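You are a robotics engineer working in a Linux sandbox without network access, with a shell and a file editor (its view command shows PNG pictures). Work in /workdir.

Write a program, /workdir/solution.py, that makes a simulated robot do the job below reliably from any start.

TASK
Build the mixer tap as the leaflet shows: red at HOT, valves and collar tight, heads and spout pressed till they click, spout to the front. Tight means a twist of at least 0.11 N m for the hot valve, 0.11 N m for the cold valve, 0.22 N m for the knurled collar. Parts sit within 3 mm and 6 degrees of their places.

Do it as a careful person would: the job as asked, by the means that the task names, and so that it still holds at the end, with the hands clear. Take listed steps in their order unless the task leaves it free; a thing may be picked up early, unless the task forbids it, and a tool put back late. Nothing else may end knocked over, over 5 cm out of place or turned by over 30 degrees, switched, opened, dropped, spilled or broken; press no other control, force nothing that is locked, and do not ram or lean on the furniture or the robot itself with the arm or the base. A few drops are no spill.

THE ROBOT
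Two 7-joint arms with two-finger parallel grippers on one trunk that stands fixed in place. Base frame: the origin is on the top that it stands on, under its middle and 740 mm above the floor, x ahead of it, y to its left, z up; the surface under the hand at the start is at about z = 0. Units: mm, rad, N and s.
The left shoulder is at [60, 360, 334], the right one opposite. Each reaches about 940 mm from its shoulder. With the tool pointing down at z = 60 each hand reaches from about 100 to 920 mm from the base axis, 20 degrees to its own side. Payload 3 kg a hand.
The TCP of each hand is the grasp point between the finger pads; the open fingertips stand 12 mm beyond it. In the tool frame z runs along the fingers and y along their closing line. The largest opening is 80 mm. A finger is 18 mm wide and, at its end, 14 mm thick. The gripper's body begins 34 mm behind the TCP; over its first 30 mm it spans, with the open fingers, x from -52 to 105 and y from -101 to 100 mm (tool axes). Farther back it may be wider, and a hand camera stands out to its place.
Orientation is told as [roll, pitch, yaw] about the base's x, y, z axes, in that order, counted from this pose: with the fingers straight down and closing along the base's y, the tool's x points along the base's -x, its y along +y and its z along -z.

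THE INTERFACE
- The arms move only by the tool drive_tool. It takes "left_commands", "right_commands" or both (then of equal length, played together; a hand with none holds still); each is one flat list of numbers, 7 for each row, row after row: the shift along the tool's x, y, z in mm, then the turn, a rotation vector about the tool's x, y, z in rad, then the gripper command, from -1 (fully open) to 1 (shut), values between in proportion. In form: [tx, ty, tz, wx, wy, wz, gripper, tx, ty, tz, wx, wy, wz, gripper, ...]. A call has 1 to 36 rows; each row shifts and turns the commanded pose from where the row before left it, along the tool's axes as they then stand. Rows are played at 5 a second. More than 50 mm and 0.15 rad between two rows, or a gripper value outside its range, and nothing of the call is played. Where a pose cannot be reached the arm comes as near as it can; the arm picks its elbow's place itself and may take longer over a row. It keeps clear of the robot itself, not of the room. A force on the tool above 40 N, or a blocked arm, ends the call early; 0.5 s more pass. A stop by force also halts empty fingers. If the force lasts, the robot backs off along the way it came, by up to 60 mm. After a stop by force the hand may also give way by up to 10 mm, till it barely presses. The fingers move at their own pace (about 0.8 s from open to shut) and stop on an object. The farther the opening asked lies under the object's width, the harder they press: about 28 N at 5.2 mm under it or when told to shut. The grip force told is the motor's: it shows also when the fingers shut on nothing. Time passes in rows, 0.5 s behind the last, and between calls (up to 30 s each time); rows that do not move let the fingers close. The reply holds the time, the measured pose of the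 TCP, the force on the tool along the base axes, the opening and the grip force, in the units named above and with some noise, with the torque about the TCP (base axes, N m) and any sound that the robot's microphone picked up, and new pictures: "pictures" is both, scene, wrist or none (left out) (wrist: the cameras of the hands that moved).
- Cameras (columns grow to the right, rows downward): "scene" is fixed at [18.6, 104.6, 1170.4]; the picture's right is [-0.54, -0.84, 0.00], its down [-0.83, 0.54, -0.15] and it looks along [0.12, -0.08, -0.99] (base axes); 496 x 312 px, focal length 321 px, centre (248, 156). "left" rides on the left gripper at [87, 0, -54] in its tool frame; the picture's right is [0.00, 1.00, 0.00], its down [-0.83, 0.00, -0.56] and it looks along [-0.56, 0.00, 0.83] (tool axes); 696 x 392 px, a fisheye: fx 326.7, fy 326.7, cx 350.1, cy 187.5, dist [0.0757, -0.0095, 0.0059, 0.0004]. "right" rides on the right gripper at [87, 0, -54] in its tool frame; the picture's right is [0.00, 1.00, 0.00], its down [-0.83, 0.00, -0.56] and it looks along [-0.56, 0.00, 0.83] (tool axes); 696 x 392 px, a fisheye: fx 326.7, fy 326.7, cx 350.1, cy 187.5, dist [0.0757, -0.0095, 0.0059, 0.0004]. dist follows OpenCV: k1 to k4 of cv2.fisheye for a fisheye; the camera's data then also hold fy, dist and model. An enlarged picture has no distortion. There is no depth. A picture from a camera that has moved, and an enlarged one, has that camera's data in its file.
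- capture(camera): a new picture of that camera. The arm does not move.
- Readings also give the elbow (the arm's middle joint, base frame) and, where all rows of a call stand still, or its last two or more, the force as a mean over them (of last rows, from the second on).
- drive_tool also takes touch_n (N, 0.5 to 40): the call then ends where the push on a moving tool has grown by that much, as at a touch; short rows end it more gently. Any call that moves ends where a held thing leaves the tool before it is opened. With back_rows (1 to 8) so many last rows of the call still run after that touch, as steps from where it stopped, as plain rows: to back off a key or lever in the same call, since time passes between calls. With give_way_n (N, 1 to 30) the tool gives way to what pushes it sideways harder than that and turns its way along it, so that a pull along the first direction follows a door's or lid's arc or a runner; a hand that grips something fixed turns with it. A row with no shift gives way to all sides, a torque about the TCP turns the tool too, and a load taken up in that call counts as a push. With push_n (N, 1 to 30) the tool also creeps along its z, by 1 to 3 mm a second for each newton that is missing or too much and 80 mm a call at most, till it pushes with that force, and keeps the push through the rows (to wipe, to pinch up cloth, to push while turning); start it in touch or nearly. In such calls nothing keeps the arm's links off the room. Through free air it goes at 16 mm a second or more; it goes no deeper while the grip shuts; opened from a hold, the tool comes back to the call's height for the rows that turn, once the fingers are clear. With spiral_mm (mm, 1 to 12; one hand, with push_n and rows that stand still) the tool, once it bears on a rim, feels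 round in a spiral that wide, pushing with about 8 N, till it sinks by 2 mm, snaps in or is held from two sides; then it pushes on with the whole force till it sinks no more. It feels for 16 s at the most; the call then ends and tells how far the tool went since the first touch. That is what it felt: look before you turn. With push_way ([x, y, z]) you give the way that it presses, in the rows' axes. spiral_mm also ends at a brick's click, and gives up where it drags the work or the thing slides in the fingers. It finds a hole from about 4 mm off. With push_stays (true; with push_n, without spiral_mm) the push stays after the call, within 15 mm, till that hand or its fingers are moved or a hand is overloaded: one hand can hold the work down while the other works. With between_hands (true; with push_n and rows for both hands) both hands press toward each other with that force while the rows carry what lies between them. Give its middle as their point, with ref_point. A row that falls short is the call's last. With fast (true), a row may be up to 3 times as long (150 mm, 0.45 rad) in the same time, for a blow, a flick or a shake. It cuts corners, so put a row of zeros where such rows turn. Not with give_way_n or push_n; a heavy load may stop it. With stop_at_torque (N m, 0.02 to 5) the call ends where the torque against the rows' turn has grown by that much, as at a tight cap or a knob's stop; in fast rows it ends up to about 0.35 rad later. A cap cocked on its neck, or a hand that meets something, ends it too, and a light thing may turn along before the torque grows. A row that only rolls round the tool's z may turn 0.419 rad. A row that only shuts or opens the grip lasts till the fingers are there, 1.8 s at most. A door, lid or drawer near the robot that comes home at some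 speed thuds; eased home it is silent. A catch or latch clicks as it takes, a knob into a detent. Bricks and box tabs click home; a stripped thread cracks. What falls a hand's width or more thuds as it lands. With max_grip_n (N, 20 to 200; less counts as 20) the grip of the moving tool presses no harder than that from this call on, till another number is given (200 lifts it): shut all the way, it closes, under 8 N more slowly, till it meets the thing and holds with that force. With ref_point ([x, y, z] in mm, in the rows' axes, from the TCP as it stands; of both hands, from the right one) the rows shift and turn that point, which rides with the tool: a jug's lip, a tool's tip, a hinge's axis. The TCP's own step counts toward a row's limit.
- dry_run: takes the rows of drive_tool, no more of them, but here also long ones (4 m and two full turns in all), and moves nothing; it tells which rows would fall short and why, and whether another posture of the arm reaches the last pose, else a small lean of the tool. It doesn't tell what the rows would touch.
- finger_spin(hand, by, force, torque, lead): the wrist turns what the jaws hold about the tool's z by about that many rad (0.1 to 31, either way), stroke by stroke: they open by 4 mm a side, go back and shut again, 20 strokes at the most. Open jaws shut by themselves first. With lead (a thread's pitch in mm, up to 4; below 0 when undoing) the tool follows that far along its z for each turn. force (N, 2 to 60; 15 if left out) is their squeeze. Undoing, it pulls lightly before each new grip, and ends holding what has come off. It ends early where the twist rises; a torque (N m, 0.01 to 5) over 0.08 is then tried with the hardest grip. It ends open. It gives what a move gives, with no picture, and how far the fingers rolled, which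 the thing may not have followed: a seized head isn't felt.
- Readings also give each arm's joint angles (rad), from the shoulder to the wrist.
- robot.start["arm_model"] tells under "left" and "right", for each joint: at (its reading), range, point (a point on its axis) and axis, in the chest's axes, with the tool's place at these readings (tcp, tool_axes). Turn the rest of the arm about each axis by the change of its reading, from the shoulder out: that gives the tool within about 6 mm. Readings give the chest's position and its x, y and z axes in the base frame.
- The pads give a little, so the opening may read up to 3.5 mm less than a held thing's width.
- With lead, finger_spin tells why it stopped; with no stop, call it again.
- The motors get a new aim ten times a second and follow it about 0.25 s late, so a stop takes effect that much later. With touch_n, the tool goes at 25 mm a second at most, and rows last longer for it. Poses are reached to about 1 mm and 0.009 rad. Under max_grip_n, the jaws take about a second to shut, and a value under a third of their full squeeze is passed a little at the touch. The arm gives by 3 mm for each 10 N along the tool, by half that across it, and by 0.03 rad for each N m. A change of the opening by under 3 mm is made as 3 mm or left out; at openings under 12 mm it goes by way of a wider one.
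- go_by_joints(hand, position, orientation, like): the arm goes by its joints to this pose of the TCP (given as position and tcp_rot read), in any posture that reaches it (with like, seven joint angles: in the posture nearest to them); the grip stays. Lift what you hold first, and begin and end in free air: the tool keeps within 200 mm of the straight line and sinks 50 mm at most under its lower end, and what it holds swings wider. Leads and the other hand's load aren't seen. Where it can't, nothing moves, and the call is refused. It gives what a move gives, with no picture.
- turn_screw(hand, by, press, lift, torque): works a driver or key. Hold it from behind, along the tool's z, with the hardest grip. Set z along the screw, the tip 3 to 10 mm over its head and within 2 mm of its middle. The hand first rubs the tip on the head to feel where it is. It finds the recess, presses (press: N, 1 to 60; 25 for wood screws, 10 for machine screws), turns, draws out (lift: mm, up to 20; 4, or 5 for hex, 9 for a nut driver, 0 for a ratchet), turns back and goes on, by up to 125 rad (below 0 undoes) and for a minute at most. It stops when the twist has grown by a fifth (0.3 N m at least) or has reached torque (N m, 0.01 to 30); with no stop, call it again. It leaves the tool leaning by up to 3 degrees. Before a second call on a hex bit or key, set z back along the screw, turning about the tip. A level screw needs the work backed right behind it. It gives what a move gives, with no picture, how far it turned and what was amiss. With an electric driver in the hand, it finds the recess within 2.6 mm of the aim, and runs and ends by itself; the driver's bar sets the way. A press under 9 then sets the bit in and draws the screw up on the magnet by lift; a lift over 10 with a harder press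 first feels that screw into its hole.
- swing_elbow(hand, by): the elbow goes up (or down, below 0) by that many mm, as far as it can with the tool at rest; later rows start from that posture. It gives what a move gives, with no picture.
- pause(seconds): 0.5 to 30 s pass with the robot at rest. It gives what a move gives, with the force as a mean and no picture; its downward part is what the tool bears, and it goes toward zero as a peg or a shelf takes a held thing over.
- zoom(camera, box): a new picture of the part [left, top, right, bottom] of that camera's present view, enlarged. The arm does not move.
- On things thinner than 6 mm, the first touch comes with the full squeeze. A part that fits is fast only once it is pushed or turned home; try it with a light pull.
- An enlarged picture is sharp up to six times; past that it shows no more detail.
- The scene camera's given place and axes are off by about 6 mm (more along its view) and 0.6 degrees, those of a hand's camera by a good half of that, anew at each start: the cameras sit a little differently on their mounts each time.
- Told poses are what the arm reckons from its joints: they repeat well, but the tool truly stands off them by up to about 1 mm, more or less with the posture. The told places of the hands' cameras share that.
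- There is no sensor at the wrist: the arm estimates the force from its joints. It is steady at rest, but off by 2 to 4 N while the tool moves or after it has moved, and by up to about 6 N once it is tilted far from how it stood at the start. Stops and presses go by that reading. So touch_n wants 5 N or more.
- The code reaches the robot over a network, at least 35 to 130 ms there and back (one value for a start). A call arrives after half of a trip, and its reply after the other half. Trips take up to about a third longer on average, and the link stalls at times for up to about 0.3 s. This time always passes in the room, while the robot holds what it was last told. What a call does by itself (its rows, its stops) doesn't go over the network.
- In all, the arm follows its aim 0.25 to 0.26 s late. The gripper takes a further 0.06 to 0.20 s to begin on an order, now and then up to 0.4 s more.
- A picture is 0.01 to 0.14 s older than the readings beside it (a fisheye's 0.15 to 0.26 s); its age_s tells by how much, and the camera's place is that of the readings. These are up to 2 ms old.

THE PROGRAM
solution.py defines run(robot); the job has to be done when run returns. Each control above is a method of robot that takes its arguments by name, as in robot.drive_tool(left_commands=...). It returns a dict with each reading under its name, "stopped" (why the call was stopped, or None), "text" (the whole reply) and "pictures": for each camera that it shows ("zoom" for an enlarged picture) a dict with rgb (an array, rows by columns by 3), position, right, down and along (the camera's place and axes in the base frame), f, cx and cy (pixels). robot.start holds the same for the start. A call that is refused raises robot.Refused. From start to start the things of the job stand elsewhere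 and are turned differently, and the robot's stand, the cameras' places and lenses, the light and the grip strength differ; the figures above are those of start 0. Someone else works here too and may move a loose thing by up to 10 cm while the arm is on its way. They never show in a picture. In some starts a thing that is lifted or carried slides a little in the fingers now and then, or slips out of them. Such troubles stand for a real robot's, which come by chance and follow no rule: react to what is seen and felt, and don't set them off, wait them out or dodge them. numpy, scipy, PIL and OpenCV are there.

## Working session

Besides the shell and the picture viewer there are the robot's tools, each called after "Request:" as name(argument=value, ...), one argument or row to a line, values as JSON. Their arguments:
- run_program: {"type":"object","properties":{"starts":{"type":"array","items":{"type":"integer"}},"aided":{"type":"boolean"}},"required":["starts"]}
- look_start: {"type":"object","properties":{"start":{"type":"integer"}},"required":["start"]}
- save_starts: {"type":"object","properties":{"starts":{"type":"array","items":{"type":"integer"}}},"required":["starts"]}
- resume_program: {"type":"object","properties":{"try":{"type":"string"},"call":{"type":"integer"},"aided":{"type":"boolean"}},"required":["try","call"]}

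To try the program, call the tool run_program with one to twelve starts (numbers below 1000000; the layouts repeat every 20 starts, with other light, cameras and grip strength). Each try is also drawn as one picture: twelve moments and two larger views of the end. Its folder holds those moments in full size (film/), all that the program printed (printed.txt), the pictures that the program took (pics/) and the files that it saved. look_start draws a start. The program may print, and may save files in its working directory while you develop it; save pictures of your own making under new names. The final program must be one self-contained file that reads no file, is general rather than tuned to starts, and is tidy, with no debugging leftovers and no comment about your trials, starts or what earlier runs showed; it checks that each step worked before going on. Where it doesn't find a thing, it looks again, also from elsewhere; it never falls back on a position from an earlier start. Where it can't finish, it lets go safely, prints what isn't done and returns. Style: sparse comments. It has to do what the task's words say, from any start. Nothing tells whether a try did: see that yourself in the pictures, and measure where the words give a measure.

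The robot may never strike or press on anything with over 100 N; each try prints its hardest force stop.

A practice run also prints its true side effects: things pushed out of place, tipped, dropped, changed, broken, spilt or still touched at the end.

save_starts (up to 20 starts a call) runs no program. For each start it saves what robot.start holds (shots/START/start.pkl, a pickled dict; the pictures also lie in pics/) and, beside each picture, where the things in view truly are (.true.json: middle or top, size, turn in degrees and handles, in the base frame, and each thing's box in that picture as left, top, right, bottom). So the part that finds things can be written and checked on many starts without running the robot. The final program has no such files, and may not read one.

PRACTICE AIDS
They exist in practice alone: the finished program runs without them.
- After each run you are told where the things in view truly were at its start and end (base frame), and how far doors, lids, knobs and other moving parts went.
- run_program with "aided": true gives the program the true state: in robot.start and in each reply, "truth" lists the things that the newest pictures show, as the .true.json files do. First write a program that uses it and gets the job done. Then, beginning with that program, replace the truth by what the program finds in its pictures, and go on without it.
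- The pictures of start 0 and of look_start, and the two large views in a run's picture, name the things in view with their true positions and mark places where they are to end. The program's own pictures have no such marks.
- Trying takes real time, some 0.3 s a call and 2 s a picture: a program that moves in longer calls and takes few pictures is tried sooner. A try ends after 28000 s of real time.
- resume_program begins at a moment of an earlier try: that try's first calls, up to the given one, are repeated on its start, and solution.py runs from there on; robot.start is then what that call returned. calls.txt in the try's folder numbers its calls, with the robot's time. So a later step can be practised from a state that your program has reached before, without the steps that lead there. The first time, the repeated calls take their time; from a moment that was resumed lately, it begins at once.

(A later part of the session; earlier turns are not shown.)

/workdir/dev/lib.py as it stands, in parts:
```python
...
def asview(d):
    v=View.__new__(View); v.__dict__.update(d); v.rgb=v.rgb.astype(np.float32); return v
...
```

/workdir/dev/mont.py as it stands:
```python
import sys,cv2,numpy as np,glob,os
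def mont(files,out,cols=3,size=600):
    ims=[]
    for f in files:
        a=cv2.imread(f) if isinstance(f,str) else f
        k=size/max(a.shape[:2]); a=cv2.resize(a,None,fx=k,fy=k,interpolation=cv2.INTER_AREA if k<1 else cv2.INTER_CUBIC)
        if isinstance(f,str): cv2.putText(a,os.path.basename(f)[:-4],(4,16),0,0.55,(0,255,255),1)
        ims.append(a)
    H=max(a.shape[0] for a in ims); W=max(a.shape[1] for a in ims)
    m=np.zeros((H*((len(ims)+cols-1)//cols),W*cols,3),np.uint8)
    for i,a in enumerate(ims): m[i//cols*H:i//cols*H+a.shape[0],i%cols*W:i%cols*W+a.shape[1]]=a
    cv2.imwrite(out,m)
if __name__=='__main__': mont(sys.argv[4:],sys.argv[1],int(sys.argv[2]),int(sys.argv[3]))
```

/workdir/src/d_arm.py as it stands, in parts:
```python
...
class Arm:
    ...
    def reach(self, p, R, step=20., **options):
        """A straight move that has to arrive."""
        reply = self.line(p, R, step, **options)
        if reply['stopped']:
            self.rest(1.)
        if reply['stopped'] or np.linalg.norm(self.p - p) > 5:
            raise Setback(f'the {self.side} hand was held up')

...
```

```bash
cd /workdir; cat > dev/lg.sh <<'E'
# lg.sh RUN [from-pattern]: compact log
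sed -n "/${2:-.}/,\$p" /workdir/runs/$1/log.txt | grep -v -E "^[0-9]+ (jump|close_up|picture|calibrate|in_reach).*(\] *|[lr] *|reach.*)$" | sed -E 's/ q \[[^]]*\]//; s/\] \[[^]]*\] F/] F/; s/(left|right)_commands/n/' | cut -c1-${3:-210}
E
cat >> dev/lib.py <<'E'
def run_views(name):
    vs=pickle.load(open(f'/workdir/runs/{name}/views.pkl','rb'))
    for d in vs: d['rgb']=cv2.imdecode(d['rgb'],1)[...,::-1]
    return [asview(d) for d in vs]
def tag(v):
    im=np.ascontiguousarray(np.nan_to_num(v.rgb[...,::-1]).astype(np.uint8)); cv2.putText(im,f'{v.call} {v.who[0]}',(8,34),0,1.1,(0,255,255),2); return im
E
cat > dev/show.py <<'E'
from lib import *
name,a,b=sys.argv[1],int(sys.argv[2]),int(sys.argv[3])
vs=[v for v in run_views(name) if a<=v.call<=b]
mont([tag(v) for v in vs],'/workdir/tmp/a.png',int(sys.argv[4]) if len(sys.argv)>4 else 5,int(sys.argv[5]) if len(sys.argv)>5 else 330)
E
sh dev/lg.sh 015_start17 "hot valve"; grep -c zoom runs/015_start17/log.txt; cd dev; python3 show.py 015_start17 150 300
```

```text
   # hot valve [264.14 366.07  33.  ]
   # cold valve [264.78 311.1   33.  ]
   # first shroud [319.64 125.95  21.5 ]
   # second shroud [321.14  -4.55  21.5 ]
   # hot head [ 267.07 -294.92   16.  ]
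   # cold head [  93.13 -167.13   16.  ]
   # bush [  7.17 193.99  12.5 ]
   # collar [ 163.59 -174.97   10.  ]
   # spout [ 325.29 -200.     80.45]
   # ===== hot valve -1.37
167 set_opening<close_in<take drive r  138.7 [329.9, -540.2, 430.0] F [0.3, -0.2, -0.7] Tz 0.02 w 37.6
   # look hot valve 0.58 [264.98 367.65   4.  ] [0.84 1.58 0.  ]
174 line<reach<close_in drive r  149.7 [272.6, 362.9, 100.3] F [-1.0, 0.0, 0.3] Tz 0.0 w 37.6
176 line<close_in<take drive r {'n': 13, 'touch_n': 10} 153.1 [265.1, 367.1, 36.2] F [0.2, -0.8, 0.9] Tz -0.02 w 37.6
177 line<settle<close_in drive r  153.9 [264.4, 367.7, 36.3] F [-0.6, -0.3, 0.0] Tz -0.03 w 37.6
178 line<settle<close_in drive r  154.7 [264.9, 367.8, 36.0] F [-1.4, -1.7, 1.3] Tz -0.11 w 37.6
179 line<settle<close_in drive r  155.5 [265.2, 367.7, 35.9] F [-0.9, -0.8, -0.5] Tz -0.1 w 37.6
180 set_opening<take drive r  156.9 [265.1, 367.8, 35.9] F [0.5, -0.2, -0.6] Tz 0.02 w 20.9
   # load [ 9.24  0.13 30.53]
   # hold 0.44 [-7.5   0.19  3.25] [ 0.   -8.28 -0.  ]
183 line<reach<take drive r  159.5 [265.5, 368.0, 54.0] F [-0.2, -0.3, -0.3] Tz -0.26 w 20.9
184 line<reach<take drive r  161.1 [272.4, 360.8, 100.1] F [-1.2, 0.0, 0.6] Tz -0.17 w 20.9
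   # hold 0.82 [-3.26 -0.14  2.84] [-0. -1. -0.]
   # mark 0.83 [224.74 140.28   0.  ]
192 line<reach drive r  171.5 [224.8, 139.7, 137.5] F [1.3, -0.6, 0.5] Tz 0.02 w 20.9
193 line<settle drive r  172.3 [224.6, 139.8, 138.5] F [-0.8, -1.5, 0.8] Tz -0.11 w 20.9
194 line<settle drive r  173.1 [225.4, 140.5, 138.2] F [0.6, -0.1, 0.8] Tz -0.12 w 20.9
195 line<settle drive r  174.1 [224.5, 139.9, 137.7] F [0.0, -0.2, 0.7] Tz -0.14 w 20.9
196 line drive r {'n': 12, 'touch_n': 6} 176.7 [225.0, 140.0, 121.7] F [-1.0, -0.2, 0.6] Tz 0.0 w 20.7 stopped in row 10 (right hand): the force on the tool changed by as much as was asked; the commanded pose n
   # foot [224.99 140.03  89.8 ] [-0.96 -0.01  0.52]
   # TRUE [('valve shroud', [321.0, -5.0, 22.0], -171.0, 0, [0.0, 43.0]), ('valve shroud', [320.0, 128.0, 22.0], 175.0, 0, [0.0, 43.0]), ('hot valve', [225.0, 140.0, 119.0], -135.0, 0, [90.0, 148.0]), ('cold va
200 set_opening<let_go drive r  180.3 [224.3, 140.5, 121.8] F [-0.5, -1.9, -0.1] Tz 0.02 w 35.9
201 line<let_go drive r  182.3 [224.4, 140.1, 186.7] F [-0.4, -0.5, 1.0] Tz -0.01 w 35.9
202 set_opening<close_in drive r  183.3 [224.4, 140.2, 186.6] F [-0.6, -0.5, 1.0] Tz -0.01 w 38.8
   # look hot valve 0.58 [225.2  140.04  89.8 ] [0.22 0.   0.  ]
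207 line<reach<close_in drive r  188.8 [225.8, 140.1, 186.6] F [-1.1, -1.0, 1.7] Tz 0.01 w 38.8
209 line<close_in drive r {'n': 13, 'touch_n': 10} 192.2 [225.6, 140.0, 121.4] F [-0.2, -0.7, 1.7] Tz 0.02 w 38.8
210 line<settle<close_in drive r  193.0 [225.5, 139.9, 122.2] F [0.1, -0.8, 1.7] Tz -0.02 w 38.8
211 line<settle<close_in drive r  193.8 [224.9, 140.7, 122.1] F [0.6, -1.9, -0.3] Tz -0.06 w 38.8
212 line<settle<close_in drive r  194.6 [225.6, 139.9, 120.8] F [0.1, -1.5, 1.0] Tz -0.07 w 38.8
213  finge r {'by': 8, 'force': 20, 'lead': 2, 'torque': 0.4} 225.8 [224.9, 140.5, 118.0] F [-1.3, 0.0, -0.6] Tz -0.07 w 37.6 fingers rolled: 7.994 strokes: 4
214  finge r {'by': 8, 'force': 20, 'lead': 2, 'torque': 0.4} 256.3 [224.3, 140.0, 115.6] F [0.3, -1.8, 1.7] Tz 0.03 w 37.1 fingers rolled: 7.994 strokes: 4
215  finge r {'by': 8, 'force': 20, 'lead': 2, 'torque': 0.4} 289.1 [224.7, 139.9, 114.4] F [0.6, -1.2, 0.4] Tz 0.11 w 36.0 fingers rolled: 2.985 strokes: 4 stopped: the twist at the wrist rose to the torque as
216 set_opening<let_go drive r  290.1 [224.7, 139.9, 114.3] F [0.7, -1.2, 0.5] Tz 0.1 w 39.1
217 line<let_go drive r  292.2 [224.9, 139.4, 179.9] F [-0.7, 0.3, 0.4] Tz -0.06 w 39.1
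   # TRUE [('valve shroud', [321.0, -5.0, 22.0], -171.0, 0, [0.0, 43.0]), ('valve shroud', [320.0, 128.0, 22.0], 175.0, 0, [0.0, 43.0]), ('hot valve', [225.0, 140.0, 113.0], -135.0, 0, [84.0, 142.0]), ('cold va
   # ===== cold valve -1.15
220 set_opening<close_in<take drive r  297.3 [225.0, 139.3, 179.8] F [-0.6, 0.4, 0.5] Tz -0.09 w 39.1
   # look cold valve 0.47 [264.52 312.97   4.  ] [-0.26  1.87  0.  ]
   # cpu 26.19
78
```

View /workdir/tmp/a.png

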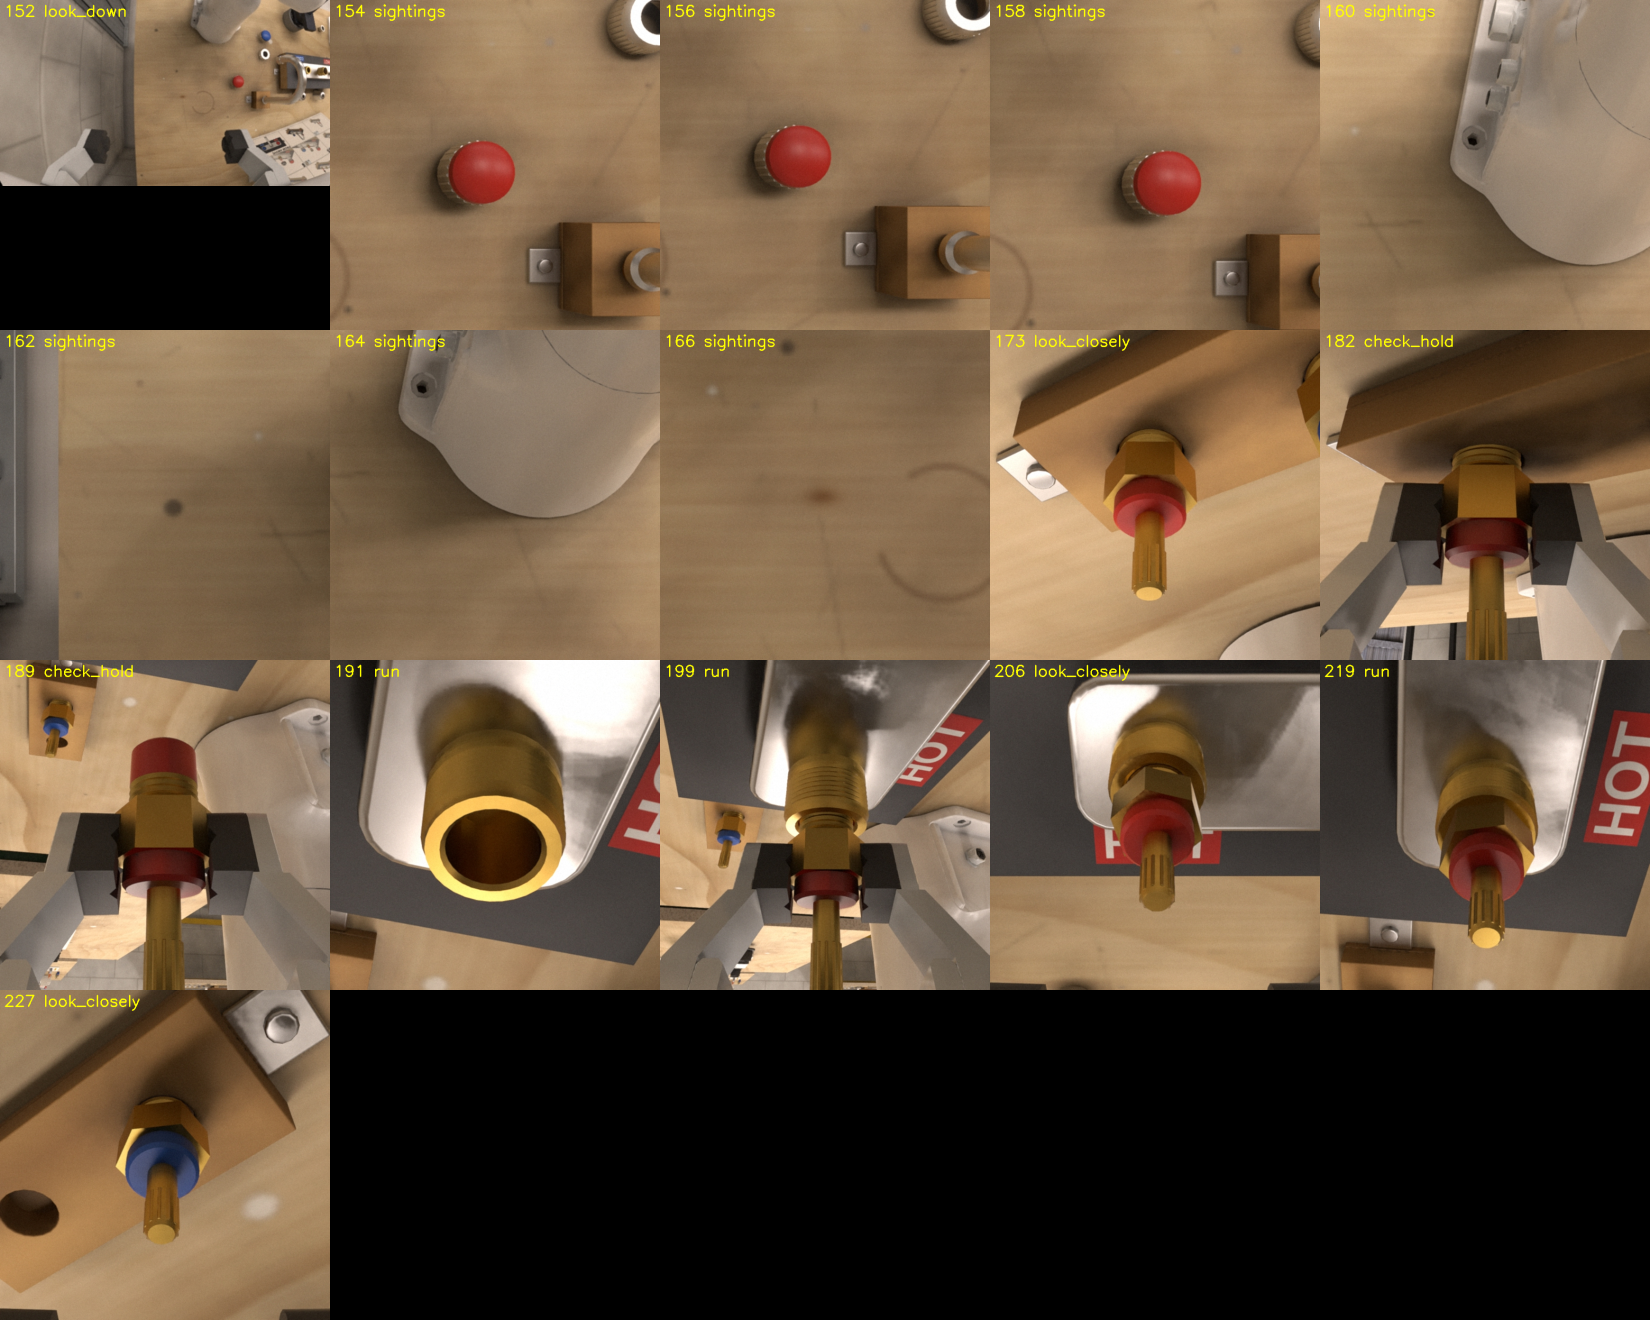

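```bash
cd /workdir; wc -l src/*.py dev/*.py; cat src/a_head.py src/b_kin.py
```

```text
   47 src/a_head.py
  119 src/b_kin.py
  144 src/c_view.py
  120 src/d_arm.py
  174 src/e_plan.py
  246 src/f_parts.py
  111 src/g_survey.py
   99 src/h_bench.py
   96 src/i_handling.py
   44 dev/ba.py
   91 dev/base.py
   12 dev/e1.py
    7 dev/e2.py
   25 dev/e3.py
   23 dev/e4.py
   19 dev/e5.py
   44 dev/exp_lib.py
   22 dev/fake.py
   58 dev/fing.py
   15 dev/guard.py
   47 dev/kin.py
   37 dev/lib.py
   18 dev/meas.py
   13 dev/mont.py
   27 dev/s1.py
    4 dev/show.py
   15 dev/t_ident.py
    7 dev/t_mount.py
   26 dev/t_plan.py
   22 dev/t_surv.py
   14 dev/t_why.py
   48 dev/wrap.py
   60 dev/x1.py
 1854 total
"""Builds the mixer tap: valves, shrouds, heads, bush, collar, spout."""
from collections import namedtuple

import cv2
import numpy as np
from scipy.ndimage import map_coordinates
from scipy.optimize import least_squares
from scipy.spatial.transform import Rotation

UP = np.array([0., 0., 1.])
TOOL_DOWN = np.diag([-1., 1., -1.])


def unit(v):
    return v / (np.linalg.norm(v, axis=-1, keepdims=True) + 1e-12)


def wrap(angle, middle=0., period=2 * np.pi):
    return (angle - middle + period / 2) % period - period / 2 + middle


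def heading(angle):
    angle = np.asarray(angle, float)
    return np.stack([np.cos(angle), np.sin(angle), 0 * angle], -1)


def turn(axis, angle):
    angle = np.asarray(angle, float)
    i, j = (axis + 1) % 3, (axis + 2) % 3
    R = np.zeros(angle.shape + (3, 3))
    R[..., axis, axis] = 1
    R[..., i, i] = R[..., j, j] = np.cos(angle)
    R[..., j, i] = np.sin(angle)
    R[..., i, j] = -np.sin(angle)
    return R


def rotation(vector):
    return Rotation.from_rotvec(vector).as_matrix()


def at_height(p, z):
    return np.array([p[0], p[1], z], float)


def flat_distance(a, b):
    return float(np.hypot(a[0] - b[0], a[1] - b[1]))


# ---------------------------------------------------------------- the arms' geometry

SHOULDER = {'left': np.array([60., 360., 334.]), 'right': np.array([60., -360., 334.])}
JOINT_SIGN = {'left': np.array([-1., 1, -1, 1, -1, 1, -1]), 'right': np.ones(7)}
JOINT_RANGE = np.array([[-2.862, 2.862], [-1.728, 1.728], [-2.862, 2.862], [0.6, 3.037],
                        [-2.862, 2.862], [-0.576, 3.124], [-3.648, 2.077]])
UPPER_ARM, FOREARM, WRIST_TO_TCP = np.array([82.5, 0, 316]), np.array([-82.5, 0, 384]), np.array([-88., 0, 207])
# Balls (x, y, z, radius) that cover each link, in its own axes.
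FOOT_BALLS = np.array([[0, 0, -290, 75], [-80, 0, -290, 85], [0, 0, -220, 62], [0, 0, -165, 58]], float)
LINK_BALLS = [np.array(balls, float) for balls in (
    [[0, -78, 0, 57], [0, -30, 0, 60], [0, -40, -60, 58], [0, 0, -115, 60]],
    [[0, 78, 0, 57], [0, 30, 0, 60], [0, 40, 60, 58], [0, 0, 115, 60], [0, 0, 170, 58]],
    [[0, 0, 220, 58], [35, 20, 270, 58], [82, 60, 316, 54], [82, 20, 316, 56]],
    [[0, -20, 0, 56], [0, -60, 0, 54], [-45, -20, 45, 58], [-82, 0, 95, 58]],
    [[0, 0, -225, 57], [0, 35, -175, 48], [0, 70, -125, 36], [0, 85, -70, 38], [0, 82, 0, 52], [0, 35, 0, 50]],
    [[0, -5, 0, 52], [-88, 0, -38, 48], [-88, 0, 15, 47]])]
HAND_BALLS = np.array(
    [[0, y, -54, 21] for y in range(-82, 83, 20)] + [[0, y, -86, 26] for y in (-78, -52, 52, 78)]
    + [[0, y, -86, 33] for y in (-20, 20)] + [[x, y, -42, 9] for x in (-11, 11) for y in (-93, 93)]
    + [[0, 0, -137, 47], [0, 68, -125, 27], [0, -68, -125, 27], [0, 92, -112, 16], [0, -92, -112, 16],
       [-36, 0, -68, 22], [-43, -8, -51, 13], [-43, 8, -51, 13], [58, 0, -82, 14], [93, 0, -64, 21]], float)
FINGER_BALLS = np.array([[x, 7, z, 7] for x in (-3.5, 3.5) for z in (5.5, -2)] + [[0, 15, -13, 11], [0, 20, -27, 12]])


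def forward(side, q):
    """Origins and axes of the links, the TCP and the tool's axes, for any stack of postures."""
    q = np.asarray(q, float) * JOINT_SIGN[side]
    axes = [turn(2, q[..., 0])]
    for joint in range(1, 7):
        axes.append(axes[-1] @ turn(2 - joint % 2, q[..., joint]))
    elbow = SHOULDER[side] + axes[2] @ UPPER_ARM
    wrist = elbow + axes[3] @ FOREARM
    origins = [SHOULDER[side] + 0 * elbow] * 3 + [elbow, wrist, wrist]
    return origins, axes[:6], wrist + axes[5] @ WRIST_TO_TCP, axes[6]


def postures(side, p, R):
    """The postures within the joints' ranges that reach a pose, up to four for each angle of the last joint."""
    q7 = np.linspace(*JOINT_RANGE[6], 80) * JOINT_SIGN[side][6]
    R6 = R @ turn(2, -q7)
    back = SHOULDER[side] - (p - R6 @ WRIST_TO_TCP)
    a, b = np.linalg.norm(UPPER_ARM), np.linalg.norm(FOREARM)
    found = []
    with np.errstate(invalid='ignore'):
        q4 = np.arccos(UPPER_ARM @ FOREARM / (a * b)) + np.arccos(((back ** 2).sum(1) - a * a - b * b) / (2 * a * b))
        u = -(turn(1, -q4) @ UPPER_ARM + FOREARM)
        v = np.einsum('nji,nj->ni', R6, back)
        lean = np.arcsin(-v[:, 1] / u[:, 0])
        for q5 in (lean, wrap(np.pi - lean)):
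            q6 = wrap(np.arctan2(u[:, 0] * np.cos(q5), u[:, 2]) - np.arctan2(v[:, 0], v[:, 2]), 1.3)
            R3 = R6 @ turn(1, -q6) @ turn(2, -q5) @ turn(1, -q4)
            for s in (1, -1):
                found.append(np.stack([np.arctan2(s * R3[:, 1, 2], s * R3[:, 0, 2]), s * np.arccos(R3[:, 2, 2]),
                                       np.arctan2(s * R3[:, 2, 1], -s * R3[:, 2, 0]), q4, q5, q6, q7], 1))
        q = np.vstack(found) * JOINT_SIGN[side]
        return q[joint_margin(q) > 0]


def joint_margin(q):
    return np.minimum(q - JOINT_RANGE[:, 0], JOINT_RANGE[:, 1] - q).min(-1)


def placed(balls, origin, axes):
    centres = origin[..., None, :] + balls[..., :3] @ np.swapaxes(axes, -1, -2)
    return np.concatenate([centres, np.broadcast_to(balls[..., 3:], centres.shape[:-1] + (1,))], -1)


def hand_balls(opening):
    finger = FINGER_BALLS + np.multiply.outer(opening, [[0, 0.5, 0, 0]])
    return np.concatenate([np.broadcast_to(HAND_BALLS, finger.shape[:-2] + HAND_BALLS.shape), finger, finger * [1, -1, 1, 1]], -2)


def arm_balls(side, q, tool):
    """Balls of the foot, of each link and of the tool."""
    origins, axes, p, R = forward(side, q)
    mirror = [1, JOINT_SIGN[side][0], 1, 1]
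    links = [placed(balls * mirror, *frame) for balls, *frame in zip(LINK_BALLS, origins, axes)]
    return [placed(FOOT_BALLS, origins[0], np.eye(3)), *links, placed(tool, p, R)]


def ball_gap(a, b):
    square = ((a[..., :3] ** 2).sum(-1)[..., :, None] + (b[..., :3] ** 2).sum(-1)[..., None, :]
              - 2 * a[..., :3] @ np.swapaxes(b[..., :3], -1, -2))
    return (np.sqrt(abs(square)) - a[..., :, None, 3] - b[..., None, :, 3]).min((-1, -2))


class Solid:
    """A box with rounded edges, or with barrel=True an upright cylinder."""

    def __init__(self, centre, half, axes=np.eye(3), radius=0., barrel=False):
        self.centre, self.half = np.asarray(centre, float), np.asarray(half, float)
        self.axes, self.radius, self.barrel = axes, radius, barrel
        self.extent = abs(axes) @ (self.half[[0, 0, 1]] if barrel else self.half) + radius

    def distance(self, points):
        p = abs((points - self.centre) @ self.axes)
        if self.barrel:
            p = np.stack([np.hypot(p[..., 0], p[..., 1]), p[..., 2]], -1)
        d = p - self.half
        return np.sqrt((np.maximum(d, 0) ** 2).sum(-1)) + np.minimum(d.max(-1), 0) - self.radius


def rod(a, b, radius):
    z = unit(np.subtract(b, a))
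    x = unit(np.cross(z, [0.3, 0.5, 0.1]))
    return Solid(np.add(a, b) / 2, [0, 0, np.linalg.norm(np.subtract(b, a)) / 2], np.stack([x, np.cross(z, x), z], 1), radius)


def solid_gap(balls, solids):
    gap = np.full(balls.shape[:-2], 1e3)
    for solid in solids:
        gap = np.minimum(gap, (solid.distance(balls[..., :3]) - balls[..., 3]).min(-1))
    return gap


MAST = [rod([-4, 0, 108], [-175, 0, 840], 22), Solid([-20, 0, 101], [92, 24, 11]), Solid([0, 0, 45], [42, 45], barrel=True)]
COLUMNS = [rod(at_height(shoulder, 0), shoulder, 68) for shoulder in SHOULDER.values()]
```

```bash
cd /workdir; cat src/c_view.py src/d_arm.py
```

```text
# ---------------------------------------------------------------- pictures

MOUNT = np.array([86.6, 0., -53.4])
MOUNT_AXES = turn(1, -0.5972) @ turn(2, np.pi / 2)
# Edges of the finger on the tool's +y side, y counted from its pad; the first six outline the dark pad.
FINGER_EDGES = np.array([
    [8.86, 9.45, 7.50, 9.04, 9.40, -5.60], [8.67, 8.00, -6.06, -8.69, 7.98, -6.07],
    [-8.23, 7.97, -5.93, -8.09, 0.09, -5.79], [-8.63, 0.01, -5.80, -8.52, -0.10, 0.64],
    [-9.09, -0.10, 5.49, -7.39, 0.01, 11.01], [7.76, -0.43, 10.35, 8.50, 9.00, 9.96],
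    [9.17, 15.63, -6.27, 10.55, 25.21, -22.74], [-9.82, 15.13, -18.56, -8.78, 8.06, -6.28],
    [8.79, 12.27, -23.22, 0.77, 12.08, -23.34], [9.09, 14.13, 8.97, 9.01, 14.29, -5.95]]).reshape(-1, 2, 3)


class View:
    """A picture and the camera that took it."""

    def __init__(self, picture, position, axes):
        self.rgb = np.asarray(picture['rgb'], np.float32)
        self.position, self.axes = position, axes
        self.f, self.dist = picture['f'], picture.get('dist')
        self.centre = np.array([picture['cx'], picture['cy']]) - 0.5
        self.size = np.array(self.rgb.shape[1::-1])

    def bend(self, angle):
        return 1 + sum(k * angle ** (2 * i + 2) for i, k in enumerate(self.dist))

    def project(self, points):
        p = (np.asarray(points, float) - self.position) @ self.axes
        if self.dist is None:
            return self.centre + self.f * p[..., :2] / np.maximum(p[..., 2:], 1e-3)
        r = np.linalg.norm(p[..., :2], axis=-1, keepdims=True) + 1e-9
        angle = np.arctan2(r, p[..., 2:])
        return self.centre + self.f * angle * self.bend(angle) * p[..., :2] / r

    def ray(self, pixels):
        xy = (np.asarray(pixels, float) - self.centre) / self.f
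        r = np.linalg.norm(xy, axis=-1, keepdims=True) + 1e-9
        angle = np.arctan(r)
        if self.dist is not None:
            for _ in range(12):
                angle = r / self.bend(angle)
        return np.concatenate([np.sin(angle) * xy / r, np.cos(angle)], -1) @ self.axes.T

    def on_level(self, pixels, z):
        d = self.ray(pixels)
        return self.position + d * (z - self.position[2]) / np.minimum(d[..., 2:], -1e-3)

    def shows(self, pixels, border=2):
        return ((pixels >= border) & (pixels <= self.size - 1 - border)).all(-1)

    def scale(self, point):
        d = point - self.position
        return self.f / (np.linalg.norm(d) if self.dist is not None else max(d @ self.axes[:, 2], 1.))

    def edge(self, points, tangents):
        """Pixels of edge points, and unit normals toward the right of the tangents."""
        uv = self.project(points)
        d = unit(self.project(points + 0.01 * tangents) - uv)
        return uv, np.stack([-d[:, 1], d[:, 0]], 1)

    def brightness(self):
        return np.log(self.rgb.mean(2) + 12)

    def tint(self, colour):
        weights = {'red': [1, -2, 1], 'blue': [-1, 0, 1], 'brass': [0, 1, -1], 'white': [0, 0, 1]}[colour]
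        return np.log(self.rgb + 12) @ np.float32(weights)


def sample(image, uv):
    return map_coordinates(image, [uv[..., 1], uv[..., 0]], order=1, mode='nearest')


def blur(image, sigma):
    return cv2.GaussianBlur(image, (0, 0), sigma)


def best_shift(image, uv, normals, reach, step, cap):
    """The shift in the picture at which the image rises most across an outline."""
    soft = blur(image, step)
    k = np.arange(-reach, reach + step, step)
    shifts = np.stack(np.meshgrid(k, k), -1).reshape(-1, 1, 2)
    rise = sample(soft, uv + shifts + 1.8 * step * normals) - sample(soft, uv + shifts - 1.8 * step * normals)
    return shifts[np.clip(rise, -cap, cap).sum(1).argmax(), 0]


def snap(image, uv, normals, reach, either_way=False, least=0.012):
    """For each point, the steepest rise of the image along its normal."""
    k = np.arange(-reach - 1, reach + 1.1, 0.5)
    slope = 2 * np.gradient(sample(image, uv[:, None] + normals[:, None] * k[:, None]), axis=1)
    slope = np.where(np.reshape(either_way, (-1, 1)), abs(slope), slope)
    i = slope.argmax(1)
    found = uv + normals * k[i, None]
    inside = ((found > 2) & (found < np.array(image.shape[::-1]) - 3)).all(1)
    return found, inside & (slope.max(1) > least) & (i > 1) & (i < len(k) - 2)


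def fit_outline(images, outline, guess, spread, reaches, either_way=False, tolerance=2.):
    """Fits outline(x) -> [(pixels, normals) per image] to the images' edges; gives x and the share that fits."""
    images = [blur(image, 1.3) for image in images]
    x = guess = np.array(guess, float)
    for reach in reaches:
        marks = [(n, *snap(image, uv, n, reach, either_way)) for image, (uv, n) in zip(images, outline(x))]
        seen = np.concatenate([m[2] for m in marks])

        def misses(x):
            return np.concatenate([((uv - m[1]) * m[0]).sum(1) for (uv, _), m in zip(outline(x), marks)])[seen]

        x = least_squares(lambda x: np.r_[misses(x), (x - guess) / spread], x, x_scale=spread,
                          loss='cauchy', f_scale=max(1.2, reach / 4), max_nfev=20).x
    return x, float((abs(misses(x)) < tolerance).sum() / len(seen))


def find_outline(image, outline, guess, spread, px, search):
    """Like fit_outline for one image with px pixels to the mm, from up to `search` mm off."""
    uv, normals = outline(np.array(guess, float))
    uv = uv + best_shift(image, uv, normals, search * px, max(1., 0.45 * px), 0.5)
    rough = least_squares(lambda x: np.r_[(outline(x)[0] - uv).ravel() / px, (x - guess) / spread], guess, x_scale=spread).x
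    return fit_outline([image], lambda x: [outline(x)], rough, spread,
                       (max(4., 1.1 * px), max(3., 0.6 * px), max(2.5, 0.35 * px)), tolerance=max(1.2, 0.2 * px))


def fit_mount(pictures, opening):
    """The hand camera's true place and axes in the tool frame, from enlarged pictures of both fingers."""
    along = FINGER_EDGES[:, 1] - FINGER_EDGES[:, 0]
    points = (FINGER_EDGES[:, :1] + along[:, None] * np.linspace(0.1, 0.9, 10)[:, None]).reshape(-1, 3)
    points[:, 1] += opening / 2
    tangents = np.repeat(along, 10, 0)
    pad = np.arange(len(points)) < 60
    views = [View(picture, MOUNT, MOUNT_AXES) for picture in pictures]
    images = [view.brightness() for view in views]

    def outline(x):
        for view in views:
            view.position, view.axes = MOUNT + x[:3], rotation(x[3:]) @ MOUNT_AXES
        return [view.edge(points * [1, s, 1], -s * tangents * [1, s, 1]) for view, s in zip(views, (-1, 1))]

    rough = np.vstack([uv[pad] + best_shift(image, uv[pad], n[pad], 160, 4., 0.7)
                       for image, (uv, n) in zip(images, outline(np.zeros(6)))])
    shift = least_squares(lambda x: (np.vstack([uv[pad] for uv, _ in outline(np.r_[x, 0, 0, 0])]) - rough).ravel(),
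                          np.zeros(3)).x
    x, share = fit_outline(images, outline, np.r_[shift, 0, 0, 0], [2, 2, 2, .005, .005, .005], (16, 10, 6, 4), ~pad)
    return MOUNT + x[:3], rotation(x[3:]) @ MOUNT_AXES, share


# ---------------------------------------------------------------- moving

class Setback(Exception):
    """A step did not work; it may be tried again."""


class Missing(Setback):
    """A part has to be looked for again."""


class Dropped(Missing):
    """The held part has left the fingers."""


class Arm:
    """One arm with its gripper and camera. Both arms share the newest readings."""

    def __init__(self, robot, side, readings):
        self.robot, self.side, self.readings = robot, side, readings
        self.lens = robot.start['pictures'][side]
        self.mount, self.mount_axes = MOUNT, MOUNT_AXES
        self.asked_opening = self.opening
        self.load = None

    def read(self, name):
        return np.array(self.readings[f'{self.side}_{name}'], float)

    p = property(lambda self: self.read('position'))
    R = property(lambda self: Rotation.from_euler('xyz', self.read('tcp_rot')).as_matrix() @ TOOL_DOWN)
    q = property(lambda self: self.read('joint angles'))
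    opening = property(lambda self: float(self.read('grip_width')))

    def tool(self):
        balls = hand_balls(max(self.opening, self.asked_opening))
        return balls if self.load is None else np.vstack([balls, self.load.balls()])

    def call(self, control, **arguments):
        reply = getattr(self.robot, control)(**arguments)
        self.readings.update(reply)
        if self.load is not None and self.opening < self.load.least_width:
            raise Dropped('the part slipped out of the fingers')
        return reply

    def drive(self, rows, **options):
        grip = float(np.clip(1 - self.asked_opening / 40, -1, 1))
        commands = [float(v) for row in rows for v in (*row, grip)]
        return self.call('drive_tool', **{self.side + '_commands': commands}, **options)

    def rows_to(self, p, R, step):
        twist = Rotation.from_matrix(self.R.T @ R).as_rotvec()
        shift = p - self.p
        n = int(np.clip(np.ceil(max(np.linalg.norm(shift) / step, np.linalg.norm(twist) / 0.12)), 1, 34))
        return [[*(shift / n @ self.R @ rotation(twist * i / n)), *(twist / n)] for i in range(n)]

    def line(self, p, R, step=20., rest=0, **options):
        return self.drive(self.rows_to(p, R, step) + [[0] * 6] * rest, **options)

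    def reach(self, p, R, step=20., **options):
        """A straight move that has to arrive."""
        reply = self.line(p, R, step, **options)
        if reply['stopped']:
            self.rest(1.)
        if reply['stopped'] or np.linalg.norm(self.p - p) > 5:
            raise Setback(f'the {self.side} hand was held up')

    def settle(self, p, R):
        for _ in range(3):
            if np.linalg.norm(self.p - p) < 0.35 and Rotation.from_matrix(self.R.T @ R).magnitude() < 0.005:
                break
            self.line(p, R)

    def in_reach(self, points, R):
        steps = np.diff([self.p, *points], axis=0) @ R
        commands = [float(v) for step in steps for v in (*step, 0, 0, 0, np.clip(1 - self.asked_opening / 40, -1, 1))]
        return 'fall short' not in self.robot.dry_run(**{self.side + '_commands': commands})['text']

    def jump(self, q):
        _, _, p, R = forward(self.side, q)
        reply = self.call('go_by_joints', hand=self.side, position=p.tolist(), like=q.tolist(),
                          orientation=Rotation.from_matrix(R @ TOOL_DOWN).as_euler('xyz').tolist())
        if reply['stopped']:
            self.rest(1.)
            raise Setback(f'the {self.side} arm was stopped on its way')

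    def rest(self, seconds=0.5):
        return self.call('pause', seconds=seconds)

    def set_opening(self, width):
        self.asked_opening = width
        return self.drive([[0] * 6] * 2)

    def camera(self, picture):
        return View(picture, self.p + self.R @ self.mount, self.R @ self.mount_axes)

    def picture(self):
        self.rest()
        return self.camera(self.robot.capture(camera=self.side)['pictures'][self.side])

    def enlarged(self, box):
        return self.robot.zoom(camera=self.side, box=[int(v) for v in box])['pictures']['zoom']

    def close_up(self, point, half):
        """An enlarged picture of at least `half` mm around a point."""
        self.rest()
        whole = self.camera(self.lens)
        px = int(np.clip(half * whole.scale(point), 58, whole.size[1] // 2))
        middle = np.clip(whole.project(point), px, whole.size - px).astype(int)
        return self.camera(self.enlarged([*(middle - px), *(middle + px)]))

    def calibrate(self):
        self.set_opening(80)
        lens = View(self.lens, MOUNT, MOUNT_AXES)
        columns = lens.project([[5, -50, -4], [5, 50, -4]])[:, 0].astype(int)
        pictures = [self.enlarged([u - 66, lens.size[1] - 132, u + 66, lens.size[1]]) for u in columns]
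        mount, axes, share = fit_mount(pictures, self.opening)
        if share > 0.7:
            self.mount, self.mount_axes = mount, axes
        return share > 0.7
```

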